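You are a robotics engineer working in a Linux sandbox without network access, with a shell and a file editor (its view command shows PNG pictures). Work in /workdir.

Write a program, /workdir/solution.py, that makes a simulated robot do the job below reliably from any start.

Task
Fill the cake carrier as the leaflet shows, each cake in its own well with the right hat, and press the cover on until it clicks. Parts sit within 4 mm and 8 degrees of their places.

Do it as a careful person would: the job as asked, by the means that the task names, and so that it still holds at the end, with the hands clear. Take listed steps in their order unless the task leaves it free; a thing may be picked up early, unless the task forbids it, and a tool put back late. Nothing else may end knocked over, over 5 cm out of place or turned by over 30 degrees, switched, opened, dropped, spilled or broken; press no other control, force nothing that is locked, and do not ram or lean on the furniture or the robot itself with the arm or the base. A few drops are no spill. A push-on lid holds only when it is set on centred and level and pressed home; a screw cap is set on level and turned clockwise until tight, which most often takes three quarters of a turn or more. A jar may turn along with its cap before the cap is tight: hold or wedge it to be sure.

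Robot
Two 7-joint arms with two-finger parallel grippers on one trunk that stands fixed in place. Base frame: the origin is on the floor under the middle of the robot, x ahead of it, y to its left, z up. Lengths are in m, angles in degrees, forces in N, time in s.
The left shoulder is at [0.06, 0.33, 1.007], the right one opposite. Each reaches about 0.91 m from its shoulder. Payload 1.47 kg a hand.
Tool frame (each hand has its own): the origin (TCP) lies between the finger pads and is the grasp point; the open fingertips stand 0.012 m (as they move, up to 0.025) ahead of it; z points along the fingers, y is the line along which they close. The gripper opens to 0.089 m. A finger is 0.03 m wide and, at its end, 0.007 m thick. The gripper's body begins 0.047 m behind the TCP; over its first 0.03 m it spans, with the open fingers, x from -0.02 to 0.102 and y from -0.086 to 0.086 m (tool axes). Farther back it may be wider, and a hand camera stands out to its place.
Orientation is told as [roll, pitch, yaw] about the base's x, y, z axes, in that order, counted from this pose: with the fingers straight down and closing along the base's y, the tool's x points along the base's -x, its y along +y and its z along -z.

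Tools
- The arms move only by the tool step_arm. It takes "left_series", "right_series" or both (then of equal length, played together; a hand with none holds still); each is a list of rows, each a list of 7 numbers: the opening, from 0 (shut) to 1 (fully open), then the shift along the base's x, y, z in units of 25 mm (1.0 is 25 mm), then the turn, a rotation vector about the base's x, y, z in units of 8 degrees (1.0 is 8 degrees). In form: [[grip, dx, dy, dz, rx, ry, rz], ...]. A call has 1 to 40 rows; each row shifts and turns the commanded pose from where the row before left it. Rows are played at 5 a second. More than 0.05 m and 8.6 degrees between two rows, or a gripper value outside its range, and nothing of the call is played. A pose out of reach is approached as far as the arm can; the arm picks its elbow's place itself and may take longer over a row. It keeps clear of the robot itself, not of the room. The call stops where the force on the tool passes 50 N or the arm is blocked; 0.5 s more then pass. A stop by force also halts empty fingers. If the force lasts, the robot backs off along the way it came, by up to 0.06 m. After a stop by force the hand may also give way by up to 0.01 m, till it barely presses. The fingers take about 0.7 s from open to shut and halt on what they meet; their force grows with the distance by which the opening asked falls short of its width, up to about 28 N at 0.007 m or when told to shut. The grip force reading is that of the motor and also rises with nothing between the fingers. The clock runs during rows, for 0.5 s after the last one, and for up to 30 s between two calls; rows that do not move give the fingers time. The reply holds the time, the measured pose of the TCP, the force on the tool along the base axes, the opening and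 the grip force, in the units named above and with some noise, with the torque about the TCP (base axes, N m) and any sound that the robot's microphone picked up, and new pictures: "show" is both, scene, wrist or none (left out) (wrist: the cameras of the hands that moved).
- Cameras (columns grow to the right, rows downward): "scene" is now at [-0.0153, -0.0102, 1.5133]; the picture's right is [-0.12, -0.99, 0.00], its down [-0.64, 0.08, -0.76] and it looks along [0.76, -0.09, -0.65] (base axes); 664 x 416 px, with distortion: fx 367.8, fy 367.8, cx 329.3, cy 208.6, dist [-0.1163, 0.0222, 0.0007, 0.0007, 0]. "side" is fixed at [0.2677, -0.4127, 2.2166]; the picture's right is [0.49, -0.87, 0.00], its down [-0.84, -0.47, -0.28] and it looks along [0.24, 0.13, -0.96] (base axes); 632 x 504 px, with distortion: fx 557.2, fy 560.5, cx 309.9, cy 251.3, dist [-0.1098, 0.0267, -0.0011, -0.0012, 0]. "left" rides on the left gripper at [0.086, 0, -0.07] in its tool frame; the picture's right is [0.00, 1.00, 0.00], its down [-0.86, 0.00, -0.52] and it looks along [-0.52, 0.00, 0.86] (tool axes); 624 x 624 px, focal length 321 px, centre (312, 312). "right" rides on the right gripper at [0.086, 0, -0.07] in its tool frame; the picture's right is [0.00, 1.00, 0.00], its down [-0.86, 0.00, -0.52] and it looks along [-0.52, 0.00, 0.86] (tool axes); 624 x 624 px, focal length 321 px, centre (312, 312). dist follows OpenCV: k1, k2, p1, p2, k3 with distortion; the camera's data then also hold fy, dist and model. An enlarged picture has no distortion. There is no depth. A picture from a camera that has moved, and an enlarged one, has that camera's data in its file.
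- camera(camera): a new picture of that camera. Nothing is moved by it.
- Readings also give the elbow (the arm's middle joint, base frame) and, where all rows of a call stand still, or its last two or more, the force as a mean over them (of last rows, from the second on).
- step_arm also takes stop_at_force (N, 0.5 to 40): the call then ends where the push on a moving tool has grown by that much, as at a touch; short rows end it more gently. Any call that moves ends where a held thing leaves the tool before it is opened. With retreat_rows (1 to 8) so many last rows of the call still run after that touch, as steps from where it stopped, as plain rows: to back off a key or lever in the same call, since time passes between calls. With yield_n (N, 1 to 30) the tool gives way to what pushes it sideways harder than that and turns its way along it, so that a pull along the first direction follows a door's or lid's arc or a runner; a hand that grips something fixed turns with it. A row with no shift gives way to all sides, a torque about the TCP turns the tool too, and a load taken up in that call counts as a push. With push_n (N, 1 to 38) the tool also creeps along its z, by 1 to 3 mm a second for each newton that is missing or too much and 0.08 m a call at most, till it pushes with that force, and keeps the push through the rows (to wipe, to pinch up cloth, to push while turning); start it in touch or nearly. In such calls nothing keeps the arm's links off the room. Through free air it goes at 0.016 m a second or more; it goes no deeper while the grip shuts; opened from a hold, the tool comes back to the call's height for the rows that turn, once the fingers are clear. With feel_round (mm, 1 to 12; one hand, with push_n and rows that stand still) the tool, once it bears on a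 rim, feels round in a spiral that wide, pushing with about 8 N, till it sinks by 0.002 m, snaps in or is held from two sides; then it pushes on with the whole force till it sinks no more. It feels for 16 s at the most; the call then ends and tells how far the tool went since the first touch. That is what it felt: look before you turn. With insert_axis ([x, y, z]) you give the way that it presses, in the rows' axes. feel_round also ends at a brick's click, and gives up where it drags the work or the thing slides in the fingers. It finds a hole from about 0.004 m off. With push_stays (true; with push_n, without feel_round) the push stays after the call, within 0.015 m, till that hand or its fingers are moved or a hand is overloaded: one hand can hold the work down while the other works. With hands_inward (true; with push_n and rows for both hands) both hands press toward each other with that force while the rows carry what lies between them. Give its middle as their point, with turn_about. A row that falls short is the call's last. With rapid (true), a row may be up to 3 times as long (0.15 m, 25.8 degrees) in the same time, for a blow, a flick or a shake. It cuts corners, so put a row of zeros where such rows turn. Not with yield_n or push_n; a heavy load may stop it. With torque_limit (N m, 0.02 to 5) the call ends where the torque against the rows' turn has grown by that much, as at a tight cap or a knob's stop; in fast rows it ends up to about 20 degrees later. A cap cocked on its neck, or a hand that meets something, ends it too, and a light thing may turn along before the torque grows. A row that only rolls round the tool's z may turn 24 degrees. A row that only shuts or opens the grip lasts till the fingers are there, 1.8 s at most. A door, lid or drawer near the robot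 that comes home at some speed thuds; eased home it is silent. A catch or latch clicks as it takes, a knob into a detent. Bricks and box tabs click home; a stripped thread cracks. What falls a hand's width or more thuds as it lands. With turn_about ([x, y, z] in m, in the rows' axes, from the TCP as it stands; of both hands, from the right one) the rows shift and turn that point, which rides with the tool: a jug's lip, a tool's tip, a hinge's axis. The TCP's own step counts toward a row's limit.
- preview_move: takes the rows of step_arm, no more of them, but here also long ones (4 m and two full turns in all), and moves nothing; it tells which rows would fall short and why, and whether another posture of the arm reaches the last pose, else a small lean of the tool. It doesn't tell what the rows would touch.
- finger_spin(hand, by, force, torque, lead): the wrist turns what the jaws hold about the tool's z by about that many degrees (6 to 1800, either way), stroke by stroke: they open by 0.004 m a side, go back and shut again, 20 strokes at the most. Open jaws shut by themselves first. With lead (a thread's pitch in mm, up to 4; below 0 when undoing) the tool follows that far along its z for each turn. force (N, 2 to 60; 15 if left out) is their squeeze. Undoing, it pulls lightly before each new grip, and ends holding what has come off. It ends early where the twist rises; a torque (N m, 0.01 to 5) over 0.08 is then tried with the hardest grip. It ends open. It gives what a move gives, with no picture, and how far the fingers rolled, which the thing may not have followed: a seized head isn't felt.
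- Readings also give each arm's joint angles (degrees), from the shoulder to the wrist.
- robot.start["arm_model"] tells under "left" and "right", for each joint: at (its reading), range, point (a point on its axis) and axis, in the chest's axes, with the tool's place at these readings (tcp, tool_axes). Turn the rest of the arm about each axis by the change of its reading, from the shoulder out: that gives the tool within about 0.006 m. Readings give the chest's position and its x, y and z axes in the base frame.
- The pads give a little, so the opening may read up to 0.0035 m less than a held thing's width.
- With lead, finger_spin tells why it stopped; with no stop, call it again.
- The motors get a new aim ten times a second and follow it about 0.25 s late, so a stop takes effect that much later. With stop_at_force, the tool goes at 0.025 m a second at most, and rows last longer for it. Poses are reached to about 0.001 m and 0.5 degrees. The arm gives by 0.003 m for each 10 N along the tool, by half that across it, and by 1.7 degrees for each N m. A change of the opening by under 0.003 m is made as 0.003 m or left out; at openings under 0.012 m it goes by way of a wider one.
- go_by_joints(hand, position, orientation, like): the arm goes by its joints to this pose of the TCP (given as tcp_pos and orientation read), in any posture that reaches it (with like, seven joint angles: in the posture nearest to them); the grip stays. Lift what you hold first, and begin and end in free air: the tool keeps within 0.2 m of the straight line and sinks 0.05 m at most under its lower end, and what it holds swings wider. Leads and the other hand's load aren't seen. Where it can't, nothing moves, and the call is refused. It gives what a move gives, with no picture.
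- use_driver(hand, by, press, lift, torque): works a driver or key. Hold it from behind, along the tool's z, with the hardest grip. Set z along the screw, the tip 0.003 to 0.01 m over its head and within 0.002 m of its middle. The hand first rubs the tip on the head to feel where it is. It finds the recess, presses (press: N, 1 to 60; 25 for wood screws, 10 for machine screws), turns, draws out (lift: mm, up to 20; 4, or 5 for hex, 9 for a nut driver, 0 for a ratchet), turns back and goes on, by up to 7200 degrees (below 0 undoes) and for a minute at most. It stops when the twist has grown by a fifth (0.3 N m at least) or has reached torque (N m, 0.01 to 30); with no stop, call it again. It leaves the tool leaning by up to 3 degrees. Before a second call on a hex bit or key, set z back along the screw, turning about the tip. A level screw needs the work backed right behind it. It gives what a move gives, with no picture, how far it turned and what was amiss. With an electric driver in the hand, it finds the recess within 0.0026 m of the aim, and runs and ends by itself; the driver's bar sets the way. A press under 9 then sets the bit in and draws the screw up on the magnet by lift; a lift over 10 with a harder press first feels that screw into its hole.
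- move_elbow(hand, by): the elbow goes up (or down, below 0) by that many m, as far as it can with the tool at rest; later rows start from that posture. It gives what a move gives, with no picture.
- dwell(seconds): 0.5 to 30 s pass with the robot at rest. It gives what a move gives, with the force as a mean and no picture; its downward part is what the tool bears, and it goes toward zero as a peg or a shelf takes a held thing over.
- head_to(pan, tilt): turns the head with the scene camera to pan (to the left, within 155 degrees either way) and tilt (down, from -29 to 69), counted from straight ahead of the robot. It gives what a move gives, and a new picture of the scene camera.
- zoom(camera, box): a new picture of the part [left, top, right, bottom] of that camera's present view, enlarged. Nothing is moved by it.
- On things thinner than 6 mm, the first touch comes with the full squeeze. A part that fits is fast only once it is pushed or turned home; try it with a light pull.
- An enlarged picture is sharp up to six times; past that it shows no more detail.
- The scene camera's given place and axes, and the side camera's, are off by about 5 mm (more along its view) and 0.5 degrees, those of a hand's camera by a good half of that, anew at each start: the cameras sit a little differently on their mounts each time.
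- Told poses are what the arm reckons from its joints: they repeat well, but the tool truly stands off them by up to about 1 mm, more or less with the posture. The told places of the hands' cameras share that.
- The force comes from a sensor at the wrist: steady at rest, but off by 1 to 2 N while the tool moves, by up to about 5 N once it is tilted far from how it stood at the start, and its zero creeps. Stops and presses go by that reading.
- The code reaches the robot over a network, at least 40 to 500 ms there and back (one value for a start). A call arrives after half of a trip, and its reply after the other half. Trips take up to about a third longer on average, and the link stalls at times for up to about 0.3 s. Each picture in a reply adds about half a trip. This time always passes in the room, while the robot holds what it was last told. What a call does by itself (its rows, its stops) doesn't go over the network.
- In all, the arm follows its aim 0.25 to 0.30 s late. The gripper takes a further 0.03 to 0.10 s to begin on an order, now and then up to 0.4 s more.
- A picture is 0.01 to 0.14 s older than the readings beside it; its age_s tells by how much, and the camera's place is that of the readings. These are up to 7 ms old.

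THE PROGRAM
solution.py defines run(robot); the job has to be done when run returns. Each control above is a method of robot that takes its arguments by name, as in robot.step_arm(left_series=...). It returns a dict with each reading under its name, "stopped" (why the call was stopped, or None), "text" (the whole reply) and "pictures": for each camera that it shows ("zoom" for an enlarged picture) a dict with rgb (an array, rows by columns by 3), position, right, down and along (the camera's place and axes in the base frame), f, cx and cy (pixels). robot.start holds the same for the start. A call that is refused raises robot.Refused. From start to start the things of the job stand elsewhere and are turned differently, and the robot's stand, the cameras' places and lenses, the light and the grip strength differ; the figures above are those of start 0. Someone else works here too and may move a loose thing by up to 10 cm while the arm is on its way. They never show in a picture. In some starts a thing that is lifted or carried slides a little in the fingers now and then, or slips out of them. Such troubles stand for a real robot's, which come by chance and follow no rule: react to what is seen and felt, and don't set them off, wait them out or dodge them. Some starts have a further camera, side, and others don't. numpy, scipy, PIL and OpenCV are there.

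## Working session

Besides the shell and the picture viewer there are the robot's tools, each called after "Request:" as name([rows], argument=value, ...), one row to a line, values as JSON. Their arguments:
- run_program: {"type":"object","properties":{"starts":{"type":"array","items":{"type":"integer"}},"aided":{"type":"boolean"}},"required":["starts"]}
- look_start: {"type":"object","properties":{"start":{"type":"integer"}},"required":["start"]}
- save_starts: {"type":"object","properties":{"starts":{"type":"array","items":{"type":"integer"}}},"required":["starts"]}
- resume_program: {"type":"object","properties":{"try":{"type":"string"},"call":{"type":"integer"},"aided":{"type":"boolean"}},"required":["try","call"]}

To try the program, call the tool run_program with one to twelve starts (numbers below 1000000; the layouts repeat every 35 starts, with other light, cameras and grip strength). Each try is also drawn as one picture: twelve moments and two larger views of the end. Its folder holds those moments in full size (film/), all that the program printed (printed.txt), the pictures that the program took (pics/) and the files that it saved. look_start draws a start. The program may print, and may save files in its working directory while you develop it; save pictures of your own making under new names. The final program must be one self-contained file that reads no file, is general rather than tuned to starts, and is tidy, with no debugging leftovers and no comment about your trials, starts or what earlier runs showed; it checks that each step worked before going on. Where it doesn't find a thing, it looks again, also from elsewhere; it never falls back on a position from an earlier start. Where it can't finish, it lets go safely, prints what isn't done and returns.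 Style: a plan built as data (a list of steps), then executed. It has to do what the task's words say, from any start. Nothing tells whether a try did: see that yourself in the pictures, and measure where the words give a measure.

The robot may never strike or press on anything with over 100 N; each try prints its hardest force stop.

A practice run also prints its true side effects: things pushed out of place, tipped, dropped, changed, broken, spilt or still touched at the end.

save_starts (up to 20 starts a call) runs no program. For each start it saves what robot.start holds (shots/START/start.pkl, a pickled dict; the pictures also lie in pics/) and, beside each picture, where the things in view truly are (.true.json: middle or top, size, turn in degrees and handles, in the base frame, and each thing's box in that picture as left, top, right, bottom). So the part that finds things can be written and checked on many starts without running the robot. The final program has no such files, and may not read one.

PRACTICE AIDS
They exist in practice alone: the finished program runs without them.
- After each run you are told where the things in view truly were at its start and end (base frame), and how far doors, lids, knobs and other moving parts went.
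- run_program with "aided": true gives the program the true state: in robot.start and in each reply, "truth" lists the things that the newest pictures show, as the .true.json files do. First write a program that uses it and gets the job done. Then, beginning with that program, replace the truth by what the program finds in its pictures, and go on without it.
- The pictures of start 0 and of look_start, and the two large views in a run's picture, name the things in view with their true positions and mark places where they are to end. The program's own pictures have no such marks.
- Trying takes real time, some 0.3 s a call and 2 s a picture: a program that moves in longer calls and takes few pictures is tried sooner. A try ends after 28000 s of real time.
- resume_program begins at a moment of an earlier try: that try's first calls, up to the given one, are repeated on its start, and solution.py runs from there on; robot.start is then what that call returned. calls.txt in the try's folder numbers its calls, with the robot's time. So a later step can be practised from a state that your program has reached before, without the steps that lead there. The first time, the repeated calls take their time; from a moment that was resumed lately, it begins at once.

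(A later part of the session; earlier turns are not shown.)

```bash
cd /workdir && ls && wc -l src/*.py && cat src/a_geom.py src/b_view.py
```

```text
a.py
b.py
dd.py
devlib.py
dl.py
dv.py
exp.py
exp_hat.py
kin.py
mont.py
pics
refine.py
runs
shots
solution.py
src
start0
t4.py
t5.py
t_find.py
t_plan.py
t_table.py
tab.py
tables.pkl
   91 src/a_geom.py
  208 src/b_view.py
  219 src/c_things.py
  318 src/d_arm.py
  191 src/e_room.py
 1027 total
"""Fill a cake carrier as its leaflet shows and press the cover on.

Poses are 4 x 4 matrices in the base frame, lengths are in m and angles in degrees.
"""
import functools
import itertools
from dataclasses import dataclass, field

import cv2
import numpy as np
from scipy.spatial.transform import Rotation

# ---------------------------------------------------------------- geometry

X, Y, Z = np.eye(3)
TABLE_Z = 0.74
FINGERS_DOWN = np.diag([-1.0, 1.0, -1.0, 1.0])


def frame(axes=np.eye(3), origin=(0, 0, 0)):
    pose = np.eye(4)
    pose[:3, :3], pose[:3, 3] = axes, origin
    return pose


def shift(x=0.0, y=0.0, z=0.0):
    return frame(origin=(x, y, z))


def turn(axis, degrees):
    return frame(Rotation.from_rotvec(np.asarray(axis) * degrees, degrees=True).as_matrix())


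def planar(x, y, yaw, z=TABLE_Z):
    return shift(x, y, z) @ turn(Z, yaw)


@functools.cache
def symmetries(count):
    return np.array([turn(Z, 360 * k / count) for k in range(count)])


def apply(pose, points):
    """Points (n x 3) carried by one pose or by a stack of poses."""
    return np.asarray(points, float) @ np.swapaxes(pose[..., :3, :3], -1, -2) + pose[..., None, :3, 3]


def inverse(pose):
    return np.linalg.inv(pose)


def norm(v):
    return np.linalg.norm(v, axis=-1)


def unit(v):
    return v / norm(v)[..., None]


def heading(v):
    return np.degrees(np.arctan2(v[1], v[0]))


def tilt(pose):
    return np.degrees(np.arccos(np.clip(pose[2, 2], -1, 1)))


def squared(pose):
    """The pose turned about its own z till its y is level."""
    return planar(*pose[:2, 3], heading(pose[:, 2]), pose[2, 3]) @ turn(Y, tilt(pose))


def tool(yaw, lean):
    """The hand's turn with the fingers leaning towards yaw and its camera on the side of yaw."""
    return turn(Z, yaw) @ turn(Y, -lean) @ FINGERS_DOWN @ turn(Z, 180)


def grid(xs, ys, zs):
    return np.array(list(itertools.product(*map(np.atleast_1d, (xs, ys, zs)))), float)


def ring(radius, z, count=24):
    a = np.arange(count) * 2 * np.pi / count
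    return np.stack([radius * np.cos(a), radius * np.sin(a), np.full(count, z)], 1)


def outline(a, b, z, step=0.03):
    """Points round a rectangle with the half sides a and b."""
    xs, ys = (np.linspace(-h, h, int(2 * h / step) + 2) for h in (a, b))
    return np.vstack([grid(xs, (-b, b), z), grid((-a, a), ys[1:-1], z)])


# ---------------------------------------------------------------- pictures

# Ranges of log(red / green), of log(blue / green) and of brightness, and the softness of the first two.
COLOURS = {
    "wood": ((0.05, 0.4), (-0.7, -0.24), (60, 999), 0.07),
    "block": ((0.19, 0.32), (-0.6, -0.3), (90, 999), 0.035),
    "teal": ((-9, -0.25), (-0.42, 0.1), (20, 999), 0.12),
    "pale teal": ((-9, -0.08), (-0.45, 0.1), (20, 999), 0.06),
    "white": ((-0.1, 0.07), (-0.21, 0.12), (80, 999), 0.04),
    "cream": ((-0.02, 0.135), (-0.45, -0.1), (110, 999), 0.03),
    "dark": ((-9, 9), (-9, 9), (-99, 75), 0.1),
    "chocolate": ((0.1, 0.62), (-0.8, -0.1), (-99, 85), 0.06),
    "red velvet": ((0.72, 9), (-0.8, 0.25), (20, 999), 0.15),
    "lemon": ((0.0, 0.65), (-9, -0.68), (60, 999), 0.12),
    "pink": ((0.3, 0.95), (-0.08, 0.6), (45, 999), 0.1),
    "green": ((-9, -0.15), (-9, -0.42), (25, 999), 0.12),
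    "blue": ((-9, -0.08), (0.15, 9), (25, 999), 0.1),
}


def within(value, limits, soft):
    return np.clip(np.minimum(value - limits[0], limits[1] - value) / (2 * soft) + 0.5, 0, 1)


def likeness(rgb, colour):
    """How well colours match a named one, from 0 to 1."""
    redness, blueness, brightness, soft = COLOURS[colour]
    r, g, b = np.moveaxis(rgb + 8, -1, 0)
    return (within(np.log(r / g), redness, soft) * within(np.log(b / g), blueness, soft)
            * within(np.maximum(np.maximum(r, g), b) - 8, brightness, 20))


def specks(rgb):
    """Where small dark spots lie on wood, from 0 to 1."""
    around = cv2.medianBlur(np.uint8(np.clip(rgb, 0, 255)), 9).astype(np.float32)
    depth = 1 - (rgb[..., 0] + 8) / (around[..., 0] + 8)
    return cv2.dilate(np.clip(depth * 5 - 0.75, 0, 1) * likeness(around, "wood"), np.ones((5, 5)))


def wood_gains(picture):
    """The gains that give the table top its standard colour."""
    pixels = np.asarray(picture["rgb"], np.float32)[::4, ::4].reshape(-1, 3)
    pixels = pixels[pixels[:, 1] > 60]
    warmth = (pixels[:, 0] - pixels[:, 2]) / (pixels[:, 0] + pixels[:, 2])
    level = np.percentile(warmth, 88)
    for _ in range(4):
        wood = np.abs(warmth - level) < 0.05
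        level = np.median(warmth[wood])
    return np.float32((170, 142, 92)) / np.median(pixels[wood], 0)


def sample(image, pixels):
    at = np.clip(pixels - 0.5, -10, 5000).astype(np.float32)
    return cv2.remap(image, at[..., 0], at[..., 1], cv2.INTER_LINEAR)


class View:
    """A colour-corrected picture with its camera and a mask of where it shows the room."""

    def __init__(self, picture, gains):
        self.rgb = np.asarray(picture["rgb"], np.float32) * gains
        axes = np.array([picture[name] for name in ("right", "down", "along")]).T
        self.pose = frame(axes, picture["position"])
        self.tool = None
        self.focal = np.array([picture["f"], picture.get("fy", picture["f"])])
        self.centre = np.array([picture["cx"], picture["cy"]])
        self.dist = picture.get("dist")
        self.open = np.ones(self.rgb.shape[:2], np.float32)
        self.maps = {}

    @property
    def eye(self):
        return self.pose[:3, 3]

    def project(self, points):
        local = (points - self.eye) @ self.pose[:3, :3]
        xy = local[..., :2] / np.maximum(local[..., 2:], 1e-4)
        if self.dist is not None:
            r2 = np.minimum((xy ** 2).sum(-1, keepdims=True), 2.0)
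            xy = xy * (1 + self.dist[0] * r2 + self.dist[1] * r2 ** 2)
        return xy * self.focal + self.centre

    def hide(self, points):
        """Mask out what a convex body covers."""
        pixels = np.clip(self.project(points), -3000, 3000).astype(np.int32)
        cv2.fillConvexPoly(self.open, cv2.convexHull(pixels), 0)

    def colour(self, name):
        if name not in self.maps:
            self.maps[name] = specks(self.rgb) if name == "speck" else likeness(self.rgb, name)
        return self.maps[name]


def sweep(views, probes, centre, half, cell, yaws):
    """Slide and turn probes (colour, weight, points) over the table; gives score, yaw and place for each cell."""
    reach = int(max(norm(points[:, :2]).max() for _, _, points in probes) / cell) + 2
    nx, ny = (2 * int(h / cell) + 1 for h in half)
    xs = centre[0] + (np.arange(nx + 2 * reach) - reach - nx // 2) * cell
    ys = centre[1] + (np.arange(ny + 2 * reach) - reach - ny // 2) * cell
    plane = np.stack([*np.meshgrid(xs, ys, indexing="ij"), np.zeros((len(xs), len(ys)))], -1)
    probes = [(name, weight, points, np.round(points[:, 2] / cell) * cell) for name, weight, points in probes]
    layers = {}
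    for z in {z for *_, heights in probes for z in heights}:
        pixels = [view.project(plane + Z * (TABLE_Z + z)) for view in views]
        seen = [sample(view.open, at) for view, at in zip(views, pixels)]
        for name in {name for name, *_, heights in probes if z in heights}:
            total = sum(sample(view.colour(name), at) * s for view, at, s in zip(views, pixels, seen))
            layers[name, z] = total / np.maximum(sum(seen), 1)
    best, best_yaw = np.full((nx, ny), -9, np.float32), np.zeros((nx, ny))
    for yaw in yaws:
        score = np.zeros((nx, ny), np.float32)
        for name, weight, points, heights in probes:
            cells = np.rint(apply(turn(Z, yaw), points)[:, :2] / cell).astype(int) + reach
            part = np.zeros_like(score)
            for (i, j), z in zip(cells, heights):
                part += layers[name, z][i:i + nx, j:j + ny]
            score += part * (weight / len(points))
        best_yaw[score > best] = yaw
        best = np.maximum(best, score)
    return best, best_yaw, plane[reach:-reach, reach:-reach, :2]


@dataclass
class Edge:
    """The border of a colour: the outline of convex points, or (with a side) a loop through them.

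    With normals, only the stretches whose surface faces the camera count.
    """
    colour: str
    points: np.ndarray
    normals: np.ndarray = None
    side: int = 0

    def trace(self, view, pose):
        """Points along the border as the view shows it, and the picture's directions out of the colour."""
        placed = apply(pose, self.points)
        pixels = view.project(placed)
        a = np.arange(len(pixels)) if self.side else cv2.convexHull(np.float32(pixels), returnPoints=False)[:, 0]
        b = np.roll(a, -1)
        lengths = norm(pixels[b] - pixels[a]) + 1e-9
        if self.normals is not None:
            facing = (unit(view.eye - placed) * (self.normals @ pose[:3, :3].T)).sum(1)
            lengths *= facing[a] + facing[b] > (0.2 if self.side else -0.3)
        ends = np.cumsum(lengths)
        count = int(min(ends[-1] / 3, 100))
        along = (np.arange(count) + 0.5) * ends[-1] / max(count, 1)
        k = np.searchsorted(ends, along)
        rest = ((ends[k] - along) / lengths[k])[:, None]
        way = (pixels[b] - pixels[a])[k] / lengths[k, None]
        points = rest * self.points[a[k]] + (1 - rest) * self.points[b[k]]
        return points, way[:, ::-1] * (1, -1) * (self.side or 1)

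    def match(self, view, pose, reach):
        """For each visible point: the point, its direction, where its border is (NaN if nowhere), metres a pixel."""
        points, out = self.trace(view, pose)
        pixels = view.project(apply(pose, points))
        if len(points):
            shown = sample(view.open, pixels[:, None] + out[:, None] * np.c_[[-2, 2]]).min(1) > 0.99
            points, out, pixels = points[shown], out[shown], pixels[shown]
        if not len(points):
            return None
        scale = norm(apply(pose, points) - view.eye) / view.focal[0]
        span = int(max(reach / scale.mean(), 2)) + 3
        offsets = np.arange(-span, span + 1.0)
        across = pixels[:, None] + out[:, None] * offsets[:, None]
        rgb, inside = sample(view.rgb, across), sample(view.colour(self.colour), across)
        falls = np.maximum(inside[:, :-4], inside[:, 1:-3]) - np.minimum(inside[:, 3:-1], inside[:, 4:])
        contrast = norm(rgb[:, 2:] - rgb[:, :-2])
        strength = np.sqrt(contrast[:, 1:-1]) * np.maximum(falls, 0) * (1 - 0.4 * np.abs(offsets[2:-2]) / span)
        rows, best = np.arange(len(points)), strength.argmax(1)
        before, peak, after = (contrast[rows, best + i] for i in range(3))
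        fine = np.clip((after - before) / np.maximum(2 * (2 * peak - before - after), 1e-3), -0.7, 0.7)
        found = np.where((falls[rows, best] > 0.25) & (peak > 8), offsets[best + 2] + fine, np.nan)
        return points, out, (pixels * out).sum(1) + found, scale


def fit(views, edges, pose, slack, reaches=(0.006, 0.004, 0.002, 0.001), axes=np.eye(3)):
    """Move a pose until its edges lie on those in the pictures; gives the pose and the share of edges found.

    slack says how far it may go: along three axes (m) and about them (degrees).
    """
    def moved(step):
        step = step * slack
        spin = Rotation.from_rotvec(axes @ step[3:], degrees=True).as_matrix()
        return frame(spin @ pose[:3, :3], pose[:3, 3] + axes @ step[:3])

    def misses(step):
        at = moved(step)
        return np.concatenate([((view.project(apply(at, points)) * out).sum(1) - border) * scale
                               for view, points, out, border, scale in matches])

    step, share = np.zeros(6), 0.0
    for reach in reaches:
        found = [(view, edge.match(view, moved(step), reach)) for view in views for edge in edges]
        matches = [(view, *match) for view, match in found if match]
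        if not matches:
            return pose, 0.0
        noise = np.concatenate([match[-1] for match in matches]) + 0.0003
        for tolerance in np.geomspace(reach, reach / 3, 4):
            miss = misses(step)
            good = np.isfinite(miss)
            slopes = np.stack([(misses(step + 0.01 * one) - miss) / 0.01 for one in np.eye(6)], 1)[good]
            weights = (1 / (1 + (miss / np.maximum(tolerance, noise / 2)) ** 2) ** 2 / noise ** 2)[good]
            normal = slopes.T * weights
            step -= np.linalg.solve(normal @ slopes + np.eye(6), normal @ miss[good] + step)
        share = np.mean(np.abs(np.nan_to_num(misses(step), nan=1.0)) < 1.2 * noise)
    return moved(step), share
```

```bash
cd /workdir && cat src/c_things.py
```

```text
# ---------------------------------------------------------------- the things: shapes and looks

FLAVOURS = ("chocolate", "red velvet", "lemon")
HAT_COLOURS = ("pink", "green", "blue")
FLOOR = 0.004
WELLS = grid((-0.076, 0, 0.076), (-0.04, 0.04), 0)
CAKE_TOP = 0.046
HAT_LYING = shift(0, 0, 0.0142) @ turn(Y, 103.3)
HAT_BAND = np.vstack([ring(0.0125, z, 48) for z in (0, 0.009)])
LEAFLET_SHEET = shift(0, 0, 0.0057) @ turn(Y, 30) @ frame(np.array([-Y, Z, -X]).T)
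LEAFLET_PLAN = LEAFLET_SHEET @ shift(0.1265, 0.064, 0)
PLAN_SCALE = 0.55
# The printed colours, as logarithms of their red, green and blue against the paper's.
INKS = {"chocolate": (-1.01, -1.1, -1.14), "red velvet": (-0.54, -1.03, -1.06), "lemon": (-0.11, -0.36, -0.87),
        "pink": (-0.48, -0.87, -0.67), "green": (-1.04, -0.67, -0.97), "blue": (-1.05, -0.81, -0.51)}


def corners(a, b, zs):
    return grid((-a, a), (-b, b), zs)


def radial(lift=0.0):
    return unit(ring(1, lift))


def cone_radius(z):
    return 0.0122 - (z - 0.009) * 0.341


def ball(centre, radius):
    return np.vstack([ring(radius * np.cos(a), radius * np.sin(a), 16) for a in np.linspace(-1.4, 1.4, 9)]) + centre


def box(a, b, bottom, top, x=0.0, y=0.0):
    return shift(x, y, (bottom + top) / 2), (a, b, (top - bottom) / 2), 0.0


def bead(z, radius):
    return shift(0, 0, z), (0, 0, 0), radius


@dataclass
class Shape:
    """What a kind of thing looks like, how it may rest on the table and what room it takes."""
    edges: list
    rests: list
    turns: int
    boxes: list
    slack: tuple = (0.004, 0.004, 0.001, 0.1, 0.1, 2)


def base_shape(colour):
    rim = np.vstack([outline(0.1165, 0.081, 0.02), outline(0.122, 0.086, 0.004)])
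    probes = [("teal", 1, rim), ("teal", -1, outline(0.136, 0.1, 0.004)), ("wood", -1, outline(0.09, 0.055, 0.004))]
    hull = np.vstack([corners(0.1254, 0.0894, (0, 0.005)), corners(0.118, 0.0823, 0.022)])
    walls = [box(0.003, 0.084, 0, 0.022, x=x) for x in (-0.117, 0.117)]
    walls += [box(0.12, 0.003, 0, 0.022, y=y) for y in (-0.081, 0.081)]
    return Shape([Edge("teal", hull)], [(np.eye(4), probes)], 2, walls + [box(0.126, 0.09, 0, FLOOR)])


def insert_shape(colour):
    plate = np.vstack([grid((-0.106, -0.038, 0.038, 0.106), np.linspace(-0.07, 0.07, 7), 0.016),
                       grid((-0.076, 0, 0.076), (-0.072, 0.072), 0.016)])
    holes = np.vstack([ring(0.014, 0.016, 6) + well for well in WELLS])
    probes = [("white", 1, plate), ("white", -0.7, holes), ("white", -0.3, outline(0.124, 0.088, 0.016))]
    edges = [Edge("white", ring(0.0244, z) + well, radial() * way, 1)
             for well in WELLS for z, way in ((0.017, 1), (0.014, -1))]
    return Shape(edges + [Edge("white", corners(0.1142, 0.0782, (0.014, 0.017)))], [(np.eye(4), probes)], 2,
                 [box(0.114, 0.078, 0, 0.017), box(0.03, 0.007, 0.017, 0.042)])


def cover_shape(colour):
    bars = [(0.1211, 0.1234), (-0.0873, 0.0873)], [(-0.1234, 0.1234), (0.0847, 0.0873)]
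    edges = [Edge("pale teal", grid(*bar, (0, 0.006)) * (way, way, 1)) for bar in bars for way in (1, -1)]
    probes = [("pale teal", 0.7, outline(0.122, 0.086, 0.003)), ("teal", -0.7, outline(0.108, 0.072, 0.003)),
              ("teal", 0.6, grid(np.linspace(-0.045, 0.045, 7), 0, 0.136)),
              ("teal", -0.4, outline(0.065, 0.025, 0.136))]
    return Shape(edges + [Edge("teal", corners(0.0494, 0.0077, (0.1305, 0.141)))], [(np.eye(4), probes)], 2,
                 [box(0.123, 0.087, 0, 0.112), box(0.05, 0.008, 0.112, 0.142)])


def cake_shape(colour):
    profile = [(0.021, 0), (0.0253, 0.026), (0.0259, 0.03), (0.0244, 0.034)]
    body = np.vstack([ring(r, z, 32) for r, z in profile])
    edges = [Edge(colour, body, np.outer(body[:, 2] == 0, -Z)), Edge("cream", ring(0.0023, 0.0431), None, 1)]
    upright = [(colour, 1, ring(0.0228, 0.033, 16)), (colour, -0.5, ring(0.012, 0.042, 8)),
               ("cream", 0.4, ring(0.015, 0.042, 8)), (colour, -0.4, ring(0.038, 0.033, 16))]
    toppled = [(colour, 0.9, grid(0, (-0.017, 0, 0.017), (0.005, 0.016, 0.027))),
               ("cream", 0.3, grid(0, (-0.008, 0, 0.008), 0.043)),
               (colour, -0.6, np.vstack([grid(0, (-0.036, 0.036), (0, 0.03)), grid(0, 0, (-0.015, 0.046))]))]
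    rests = [(shift(0, 0, FLOOR), upright), (shift(0, 0, 0.021) @ turn(Y, 81), toppled)]
    return Shape(edges, rests, 0, [bead(0.025, 0.026)], (0.004, 0.004, 0.002, 6, 6, 6))


def hat_shape(colour):
    flank = radial(0.341)
    stripes = ((0.009, 1), (0.016, -1), (0.0182, 1), (0.026, -1), (0.0282, 1))
    cone = np.vstack([ring(cone_radius(z), z) for z in (0.009, 0.039)])
    edges = [Edge(colour, ring(cone_radius(z), z), flank, -side) for z, side in stripes]
    edges += [Edge(colour, cone, np.vstack([flank, flank])), Edge("white", ball(Z * 0.0439, 0.0041))]
    body = np.vstack([grid(0, (-0.007, 0, 0.007), 0.014), grid(0, (-0.003, 0.003), 0.023), grid(0, 0, 0.033)])
    beside = np.vstack([grid(0, (-0.018, 0.018), (0.01, 0.02)), grid(0, (-0.012, 0.012), 0.035), grid(0, 0, -0.006)])
    lying = [(colour, 1.2, body), ("white", 0.3, grid(0, 0, 0.043)), (colour, -0.8, beside)]
    upright = [(colour, 1.2, ring(0.0095, 0.014, 8)), ("white", 0.3, grid(0, 0, 0.043)),
               (colour, -0.8, ring(0.024, 0.02, 8))]
    rests = [(HAT_LYING, lying), (shift(0, 0, 0.011) @ turn(Y, 62), lying), (shift(0, 0, 0.03), upright)]
    beads = [bead(0.005, 0.0131), bead(0.021, 0.0085), bead(0.033, 0.005), bead(0.044, 0.0042), bead(-0.013, 0.003)]
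    return Shape(edges, rests, 0, beads, (0.004, 0.004, 0.003, 15, 15, 15))


def block_shape(colour):
    holes = grid(np.linspace(-0.12, 0.12, 6), 0, 0.024)
    probes = [("block", 0.5, grid(np.linspace(-0.134, 0.134, 12), (-0.018, 0, 0.018), 0.024)),
              ("block", -0.3, outline(0.152, 0.038, 0.024, 0.02)), ("speck", 1, holes)]
    edges = [Edge("block", corners(0.14, 0.025, (0, 0.024)))]
    return Shape(edges, [(np.eye(4), probes)], 2, [box(0.14, 0.025, 0, 0.024)])


def leaflet_shape(colour):
    paper = apply(LEAFLET_SHEET, grid(np.linspace(-0.2, 0.2, 11), (0.005, 0.138), 0))
    around = np.vstack([grid(np.linspace(-0.2, 0.2, 11), -0.015, 0), grid((-0.225, 0.225), (0.02, 0.06, 0.1), 0)])
    probes = [("white", 0.6, paper), ("white", -0.6, apply(LEAFLET_SHEET, around)),
              ("teal", 0.6, apply(LEAFLET_PLAN, outline(0.066, 0.046, 0))),
              ("teal", -0.6, apply(LEAFLET_PLAN, outline(0.05, 0.03, 0)))]
    edges = [Edge("white", apply(LEAFLET_SHEET, grid((-0.21, 0.21), (0, 0.297), 0))),
             Edge("teal", apply(LEAFLET_PLAN, corners(0.0695, 0.0495, 0)))]
    sheet = LEAFLET_SHEET @ shift(0, 0.1485, -0.004), (0.21, 0.15, 0.006), 0.0
    return Shape(edges, [(np.eye(4), probes)], 1, [sheet, box(0.08, 0.21, 0, 0.03, x=0.075)],
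                 (0.006, 0.006, 0.002, 0.3, 1, 3))


SHAPES = {"base": base_shape, "insert": insert_shape, "cover": cover_shape, "cake": cake_shape, "hat": hat_shape,
          "block": block_shape, "leaflet": leaflet_shape}


class Thing:
    def __init__(self, kind, colour="", pose=None):
        self.kind, self.colour, self.pose = kind, colour, pose
        self.shape, self.share = SHAPES[kind](colour), 0.0

    def __str__(self):
        return f"{self.colour} {self.kind}".strip()

    @property
    def middle(self):
        return (self.pose @ self.shape.boxes[0][0])[:3, 3]

    def boxes(self):
        return [(self.pose @ pose, half, pad) for pose, half, pad in self.shape.boxes]

    def balls(self):
        """Balls (x, y, z, radius) in the thing's own frame that mark out its room."""
        parts = []
        for pose, half, pad in self.shape.boxes:
            points = apply(pose, grid(*(np.linspace(-h, h, int(np.ceil(2 * h / 0.03)) + 1) for h in half)))
            parts.append(np.c_[points, np.full(len(points), pad)])
        return np.vstack(parts)

    def measure(self, views, pose, reach=0.006):
        """The pose near a guess that fits the pictures best, and the share of its edges that they show."""
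        pose, share = fit(views, self.shape.edges, pose, self.shape.slack, np.geomspace(reach, 0.001, 4))
        if not self.shape.turns:
            pose = squared(pose)
        if self.kind == "hat":
            above = apply(pose, HAT_BAND)[:, 2].min() - TABLE_Z
            sight = pose[:3, 3] - views[-1].eye
            if abs(above) < 0.003:
                pose = shift(*(-sight * above / sight[2])) @ pose
        return pose, share

    def candidates(self, views, centre, half, count):
        """The likeliest poses in a rectangle of the table, as (score, pose), best first."""
        small = self.shape.turns == 0
        cell, apart = (0.003, 0.025) if small else (0.004, 0.08)
        found = []
        for rest, probes in self.shape.rests:
            yaws = np.arange(0, 360 / max(self.shape.turns, 1), 15 if small else 3)
            yaws = [0] if small and tilt(rest) < 1 else yaws
            probes = [(colour, weight, apply(rest, points)) for colour, weight, points in probes]
            score, yaw, place = sweep(views, probes, centre, half, cell, yaws)
            for _ in range(count):
                best = np.unravel_index(score.argmax(), score.shape)
                found.append((score[best], planar(*place[best], yaw[best]) @ rest))
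                score[norm(place - place[best]) < apart] = -9
        return sorted(found, key=lambda one: -one[0])


def find(views, kind, colour, centre, half, count=1):
    """Up to count things of one kind and colour in a rectangle of the table, the surest first."""
    trials = []
    for score, pose in Thing(kind, colour).candidates(views, centre, half, count + 1):
        if score > 0.4:
            thing = Thing(kind, colour)
            thing.pose, _ = thing.measure(views, pose, 0.008)
            thing.pose, thing.share = thing.measure(views, thing.pose, 0.003)
            trials.append((thing.share + score / 3, thing))
    found = []
    for _, thing in sorted(trials, key=lambda trial: -trial[0]):
        if all(norm(thing.middle - other.middle) > 0.02 for other in found):
            found.append(thing)
    return found[:count]


def read_leaflet(view, leaflet):
    """The flavour and the hat that the leaflet's view from above shows in each well, or None if it is unclear."""
    pose, share = fit([view], leaflet.shape.edges[1:], leaflet.pose, leaflet.shape.slack)

    def colours(points):
        return sample(view.rgb, view.project(apply(pose @ LEAFLET_PLAN, points * PLAN_SCALE))[None])[0] + 1

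    def ink(well, radii, names):
        seen = np.log(colours(np.vstack([ring(r, 0) for r in radii]) + well).mean(0) / paper)
        name = min(names, key=lambda name: norm(seen - INKS[name]))
        return name if norm(seen - INKS[name]) < 0.3 else None

    paper = np.median(colours(grid((-0.038, 0.038), (-0.06, -0.04, 0.04, 0.06), 0)), 0)
    recipe = [(ink(well, (0.0215, 0.023), FLAVOURS), ink(well, (0.006, 0.008, 0.01), HAT_COLOURS)) for well in WELLS]
    return recipe if share > 0.7 and all(map(all, recipe)) else None
```

```bash
cd /workdir && cat src/d_arm.py
```

```text
# ---------------------------------------------------------------- the robot's body and its motion

FULL_WIDTH = 0.0888
CAMERA_AT = np.array([0.086, 0.0, -0.07])
CAMERA_LEAN = 31.0
PADS_SEEN_OFF = np.array([0.00125, 0.0, -0.00205])


class Trouble(Exception):
    """A step went wrong and is worth another try."""


def tip_ahead(width):
    """How far the fingertips stand ahead of the TCP."""
    return np.sqrt(0.055 ** 2 - (width / 2 - 0.009) ** 2) - 0.030


@functools.cache
def hand_balls(width):
    """The gripper and its camera as balls (x, y, z, radius) in the tool frame."""
    tip, half = tip_ahead(width), width / 2
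    tips = [(x, half + y, tip - 0.0015, 0.0015) for x in (-0.0135, 0.0135) for y in (0.0015, 0.0055)]
    pads = [(x, half + 0.0035, tip - back, 0.0035) for x in (-0.0115, 0, 0.0115) for back in (0.0035, 0.012)]
    shanks = [(x, half + 0.006, tip - back, 0.006) for x in (-0.009, 0.009) for back in (0.023, 0.035)]
    side = np.array(tips + pads + shanks + [
        (0, half + 0.014, tip - 0.048, 0.017), (0, half + 0.026, tip - 0.063, 0.019),
        (0, half / 2 + 0.031, tip / 2 - 0.077, 0.02), (0, 0.017, -0.067, 0.024),
        (0, 0.024, -0.095, 0.032), (0.086, 0.007, -0.076, 0.027)])
    middle = [(0.05, 0, -0.092, 0.019), (0, 0, -0.125, 0.044), (0, 0, -0.16, 0.044)]
    return np.vstack([side, side * (1, -1, 1, 1), middle])


def carried(pose, balls):
    return np.c_[apply(pose, balls[:, :3]), balls[:, 3]]


class Solids:
    """Obstacles, each a box (pose, half sides) padded by a radius."""

    def __init__(self, boxes):
        poses, halves, pads = zip(*boxes)
        self.into, self.half, self.pad = inverse(np.array(poses)), np.array(halves, float), np.array(pads)

    def distances(self, points, which=slice(None)):
        into = self.into[which].astype(np.float32)
        local = points.astype(np.float32) @ into[:, :3, :3].reshape(-1, 3).T + into[:, :3, 3].ravel()
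        out = np.abs(local).reshape(len(points), -1, 3) - self.half[which].astype(np.float32)
        x, y, z = out[..., 0], out[..., 1], out[..., 2]
        beyond = np.sqrt(np.maximum(x, 0) ** 2 + np.maximum(y, 0) ** 2 + np.maximum(z, 0) ** 2)
        return beyond + np.minimum(np.maximum(np.maximum(x, y), z), 0) - self.pad[which]

    def gap(self, points, radii):
        """The least clearance, up to 0.05, of each of n sets of balls (n x k x 3)."""
        middles = points.mean(0)
        spread = norm(points - middles).max(0) + radii
        near = self.distances(middles) - spread[:, None] < 0.05
        gaps = np.full(len(points), 0.05)
        balls = near.any(1)
        if balls.any():
            each = self.distances(points[:, balls].reshape(-1, 3), near.any(0)).min(1)
            gaps = np.minimum(gaps, (each.reshape(len(points), -1) - radii[balls]).min(1))
        return gaps


def spins(axis, angles):
    return Rotation.from_rotvec(np.outer(angles, axis)).as_matrix()


class Arm:
    """Kinematics of one arm; joint angles are in radians."""

    UPPER = np.array([0.0525, 0, 0.293])
    FORE = np.array([-0.0775, 0, 0.3425])
    HAND = np.array([-0.076, 0, 0.2468])
    FLIP = np.diag([-1.0, -1.0, 1.0])
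    LINKS = [("shoulder", [(0, 0, -0.19, 0.055), (0, 0, -0.1, 0.055)]),
             ("upper", [(0, 0.085, 0, 0.055), (0, 0.08, 0.1, 0.055), (0, 0, 0.17, 0.055)]),
             ("elbow", [(0, 0, 0, 0.055), (0, 0.09, 0, 0.052), (-0.0775, 0.085, 0.06, 0.052),
                        (-0.0775, 0, 0.08, 0.05), (-0.0775, 0, 0.17, 0.05)]),
             ("fore", [(0, 0.04, -0.13, 0.045), (0, 0.075, -0.07, 0.04), (0, 0.075, 0, 0.045)]),
             ("wrist", [(0, 0, 0, 0.047), (-0.076, 0, -0.025, 0.047), (-0.076, 0, 0.02, 0.045),
                        (-0.076, 0, 0.07, 0.043)])]
    RADII = np.array([ball[3] for _, balls in LINKS for ball in balls])

    def __init__(self, start, name):
        model = start["arm_model"][name]
        self.name, self.side = name, 1 if name == "left" else -1
        self.limits = np.radians(np.array(model["range"]) + (6, -6))
        self.limits[1, 0] = np.radians(-62)
        self.shoulder = np.array(start["chest position"]) + model["point"][0]

    def frames(self, q):
        """Axes and origin of each link for a stack of postures."""
        k, n = -self.side, len(q)
        shoulder = np.tile(self.shoulder, (n, 1))
        upper = spins(Z, k * q[:, 0]) @ spins(Y, q[:, 1])
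        rolled = upper @ spins(Z, k * q[:, 2])
        elbow_at, elbow = shoulder + rolled @ self.UPPER, rolled @ spins(Y, q[:, 3])
        wrist_at, fore = elbow_at + elbow @ self.FORE, elbow @ spins(Z, k * q[:, 4])
        wrist = fore @ spins(Y, q[:, 5])
        return {"shoulder": (np.tile(np.eye(3), (n, 1, 1)), shoulder), "upper": (upper, shoulder),
                "elbow": (elbow, elbow_at), "fore": (fore, wrist_at), "wrist": (wrist, wrist_at),
                "tool": (wrist @ spins(Z, k * q[:, 6]) @ self.FLIP, wrist_at + wrist @ self.HAND)}

    def tool_pose(self, q):
        axes, origin = self.frames(q[None])["tool"]
        return frame(axes[0], origin[0])

    def solve(self, pose):
        """The postures that reach a pose, for each of a fine row of angles of the last joint."""
        k = -self.side
        q7 = np.radians(np.arange(-168, 169, 2.0))
        wrist = pose[:3, :3] @ self.FLIP @ spins(Z, -k * q7)
        span = pose[:3, 3] - wrist @ self.HAND - self.shoulder
        a, b = norm(self.UPPER), norm(self.FORE)
        cos_bend = (norm(span) ** 2 - a * a - b * b) / (2 * a * b)
        fits = np.abs(cos_bend) < 0.99
        if not fits.any():
            return np.zeros((0, 7))
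        q7, wrist, span = q7[fits], wrist[fits], unit(span[fits])
        q4 = np.arccos(cos_bend[fits]) + np.arctan2(*self.UPPER[::2]) - np.arctan2(*self.FORE[::2])
        bend = spins(Y, q4)
        own_span, own_fore = unit(self.UPPER + bend @ self.FORE), bend[:, :, 2]
        along = (own_span * own_fore).sum(1)
        own_out = own_fore - along[:, None] * own_span
        lean = (wrist[:, :, 1] * span).sum(1)
        across = wrist[:, :, 1] - lean[:, None] * span + 1e-12
        cos_swivel = -along * lean / (norm(own_out) * norm(across))
        sin_swivel = np.sqrt(np.clip(1 - cos_swivel ** 2, 0, 1))
        own = np.stack([own_span, unit(own_out), np.cross(own_span, unit(own_out))], -2)
        found = []
        for sign in (1, -1):
            out = cos_swivel[:, None] * unit(across) + sign * sin_swivel[:, None] * np.cross(span, unit(across))
            rolled = np.stack([span, out, np.cross(span, out)], -1) @ own
            rest = np.swapaxes(rolled @ bend, 1, 2) @ wrist
            q5, q6 = np.arctan2(-rest[:, 0, 1], rest[:, 1, 1]), np.arctan2(-rest[:, 2, 0], rest[:, 2, 2])
            for way in (1, -1):
                q1 = np.arctan2(way * rolled[:, 1, 2], way * rolled[:, 0, 2])
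                q2 = way * np.arccos(np.clip(rolled[:, 2, 2], -1, 1))
                q3 = np.arctan2(way * rolled[:, 2, 1], -way * rolled[:, 2, 0])
                found.append(np.stack([k * q1, q2, k * q3, q4, k * q5, q6, q7], 1)[sin_swivel > 0])
        q = np.vstack(found)
        return q[((q > self.limits[:, 0]) & (q < self.limits[:, 1])).all(1)]

    def strain(self, q):
        """How awkward postures are: twisted, near a limit or near a singularity."""
        spare = np.minimum(q - self.limits[:, 0], self.limits[:, 1] - q)
        return (q ** 2 @ (0.25, 0.05, 0.4, 0, 0.12, 0, 0.03) + np.exp(-spare / 0.1).sum(1)
                + 0.5 * np.exp(-(q[:, 5] / 0.2) ** 2) + np.exp(-(q[:, 3] - 0.5) / 0.15))

    def balls(self, q, tool_balls):
        frames = self.frames(q)
        parts = [(name, np.array(balls)[:, :3] * (1, self.side, 1)) for name, balls in self.LINKS]
        points = [at @ np.swapaxes(frames[name][0], 1, 2) + frames[name][1][:, None]
                  for name, at in parts + [("tool", tool_balls[:, :3])]]
        return np.concatenate(points, 1), np.concatenate([self.RADII, tool_balls[:, 3]])

    def gap(self, q, tool_balls, solids, bare=False):
        """The clearance of each posture from itself and from the obstacles; bare leaves the tool out of the latter."""
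        points, radii = self.balls(q, tool_balls)
        moving = slice(2, len(self.RADII) if bare else None)
        gaps = solids.gap(points[:, moving], radii[moving] + 0.012)
        for inner, outer, margin in ((slice(0, 5), slice(10, None), 0.025), (slice(5, 11), slice(17, None), 0.01)):
            apart = norm(points[:, inner, None] - points[:, None, outer]) - radii[inner, None] - radii[outer]
            gaps = np.minimum(gaps, apart.min((1, 2)) - margin)
        return gaps

    def posture(self, pose, tool_balls, solids, near=None, pull=0.1, bare=False):
        """The easiest free posture for a pose and its cost, which is infinite where there is none."""
        q = self.solve(pose)
        cost = self.strain(q) + (0 if near is None else pull * ((q - near) ** 2).sum(1))
        order = np.argsort(cost)
        for batch in (order[:12], order[12::3]):
            if len(batch):
                gaps = self.gap(q[batch], tool_balls, solids, bare)
                if gaps.max() > 0:
                    total = np.where(gaps > 0, cost[batch] + 0.5 * np.exp(-np.abs(gaps) / 0.015), np.inf)
                    return q[batch[total.argmin()]], total.min()
        return None, np.inf

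    def route(self, start, goal, tool_balls, solids):
        """Postures that lead to the goal along straight, free lines in joint space."""
        ends = np.minimum(self.gap(np.array([start, goal]), tool_balls, solids), 0.004) - 0.002

        def free(a, b, least):
            steps = np.linspace(a, b, int(np.abs(b - a).max() / 0.05) + 3)
            return self.gap(steps, tool_balls, solids).min() > least

        if free(start, goal, ends.min()):
            return [goal]
        chance = np.random.default_rng(0)
        from_start, from_goal = [], []
        for spread in np.linspace(0.1, 0.9, 300):
            via = start + chance.uniform() * (goal - start) + chance.normal(0, spread, 7) - 0.2 * np.eye(7)[1]
            via = np.clip(via, *self.limits.T)
            if self.gap(via[None], tool_balls, solids)[0] < 0.005:
                continue
            first, last = free(start, via, ends[0]), free(via, goal, ends[1])
            if first and last:
                return [via, goal]
            pairs = [(via, b) for b in from_goal[-4:] if first] + [(a, via) for a in from_start[-4:] if last]
            for a, b in pairs:
                if free(a, b, 0.002):
                    return [a, b, goal]
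            from_start += [via] * int(first)
            from_goal += [via] * int(last)
        raise Trouble(f"no free way for the {self.name} arm")


class Hand(Arm):
    """One arm with its gripper and its camera, as it is driven."""

    def __init__(self, robot, name):
        super().__init__(robot.start, name)
        self.robot, self.reply = robot, robot.start
        self.aim, self.opening = self.pose, FULL_WIDTH
        self.gains = np.ones(3, np.float32)
        self.mount = self.told_mount = inverse(self.pose) @ View(robot.start["pictures"][name], self.gains).pose
        self.home = self.joints

    def read(self, what):
        return np.array(self.reply[f"{self.name}_{what}"], float)

    @property
    def pose(self):
        axes = Rotation.from_euler("xyz", self.read("orientation"), degrees=True).as_matrix()
        return frame(axes, self.read("tcp_pos")) @ FINGERS_DOWN

    @property
    def joints(self):
        return np.radians(self.read("joint angles"))

    def go(self, q, splits=4):
        """Go to a posture by the joints, in halves where the way is bent or is refused."""
        pose, half_way = self.tool_pose(q), (self.joints + q) / 2
        sag = self.tool_pose(half_way)[:3, 3] - (pose[:3, 3] + self.pose[:3, 3]) / 2
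        if not splits or (norm(sag) < 0.08 and sag[2] > -0.03):
            angles = Rotation.from_matrix((pose @ FINGERS_DOWN)[:3, :3]).as_euler("xyz", degrees=True)
            try:
                self.reply = self.robot.go_by_joints(hand=self.name, position=pose[:3, 3].tolist(),
                                                     orientation=angles.tolist(), like=np.degrees(q).tolist())
            except self.robot.Refused as why:
                if not splits:
                    raise Trouble(f"the {self.name} arm refused a move: {why}")
            else:
                self.aim = self.pose if self.reply["stopped"] else pose
                if self.reply["stopped"]:
                    raise Trouble(f"the {self.name} arm stopped: {self.reply['stopped']}")
                return
        self.go(half_way, splits - 1)
        self.go(q, splits - 1)

    def line(self, pose, stride=0.02, rest=0, **options):
        """Move straight to a pose; tells whether the hand got there without a stop."""
        way = pose[:3, 3] - self.aim[:3, 3]
        twist = Rotation.from_matrix(pose[:3, :3] @ self.aim[:3, :3].T).as_rotvec(degrees=True)
        count = int(np.clip(np.ceil(max(norm(way) / stride, norm(twist) / 5)), 1, 40 - rest))
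        grip = float(np.clip(self.opening / FULL_WIDTH, 0, 1))
        rows = [[grip, *(way / count / 0.025).tolist(), *(twist / count / 8).tolist()]] * count
        self.reply = self.robot.step_arm(**{f"{self.name}_series": rows + [[grip] + [0.0] * 6] * rest}, **options)
        self.aim = self.pose if self.reply["stopped"] else pose
        return not self.reply["stopped"]

    def grip(self, opening):
        if opening != self.opening:
            self.opening = opening
            self.line(self.aim, rest=2)

    def view(self, picture):
        """A picture of this hand's camera, with the gripper masked out."""
        view = View(picture, self.gains)
        view.tool = view.pose @ inverse(self.told_mount)
        view.pose = view.tool @ self.mount
        half = self.read("width") / 2
        tip = tip_ahead(2 * half)
        pad = grid((-0.017, 0.017), (half - 0.001, half + 0.014), (tip + 0.001, tip - 0.05))
        knuckle = np.vstack([grid((-0.017, 0.022), (half + 0.001, half + 0.03), tip - 0.037),
                             grid((-0.017, 0.022), (0.012, 0.1), -0.058)])
        body = grid((-0.03, 0.027), (-0.1, 0.1), (-0.046, -0.06))
        for part in (pad, pad * (1, -1, 1), knuckle, knuckle * (1, -1, 1), body):
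            view.hide(apply(view.tool, part))
        return view

    def picture(self):
        self.line(self.aim, show="wrist")
        return self.reply["pictures"][self.name]

    def look(self):
        return self.view(self.picture())

    def zoom(self, point, radius):
        self.line(self.aim)
        lens = self.robot.start["pictures"][self.name]
        local = apply(inverse(self.pose @ self.mount), [point])[0]
        centre, scale = np.array([lens["cx"], lens["cy"]]), lens["f"] / local[2]
        half = min(radius * scale, centre.min())
        middle = np.clip(centre + local[:2] * scale, half, 2 * centre - half)
        box = np.r_[middle - half, middle + half].tolist()
        return self.view(self.robot.zoom(camera=self.name, box=box)["pictures"]["zoom"])

    def calibrate(self, pictures):
        """Take the colour balance from the table and the camera's true place from the open fingers' outlines."""
        self.gains = np.mean([wood_gains(picture) for picture in pictures], 0)
        views = [View(picture, self.gains) for picture in pictures]
        for view in views:
            view.pose = self.told_mount
        half, tip = self.read("width") / 2, tip_ahead(self.read("width"))
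        pad = np.array([(-0.015, 0, -0.034), (-0.015, 0, -0.0015), (-0.0135, 0, 0), (0.0135, 0, 0),
                        (0.015, 0.002, -0.0004), (0.015, 0.0072, -0.0004), (0.015, 0.0072, -0.016)])
        edges = [Edge("dark", (pad + (0, half, tip)) * (1, side, 1) + PADS_SEEN_OFF) for side in (1, -1)]
        seen, _ = fit(views, edges, np.eye(4), (0.004,) * 3 + (0.3,) * 3, (0.01, 0.006, 0.003, 0.0015, 0.001))
        self.mount = inverse(seen) @ self.told_mount


def camera_pose(place, yaw, lean):
    """The tool pose that has the camera at a place, looking lean degrees off straight down towards yaw."""
    return shift(*place) @ tool(yaw, CAMERA_LEAN + lean) @ shift(*-CAMERA_AT)
```

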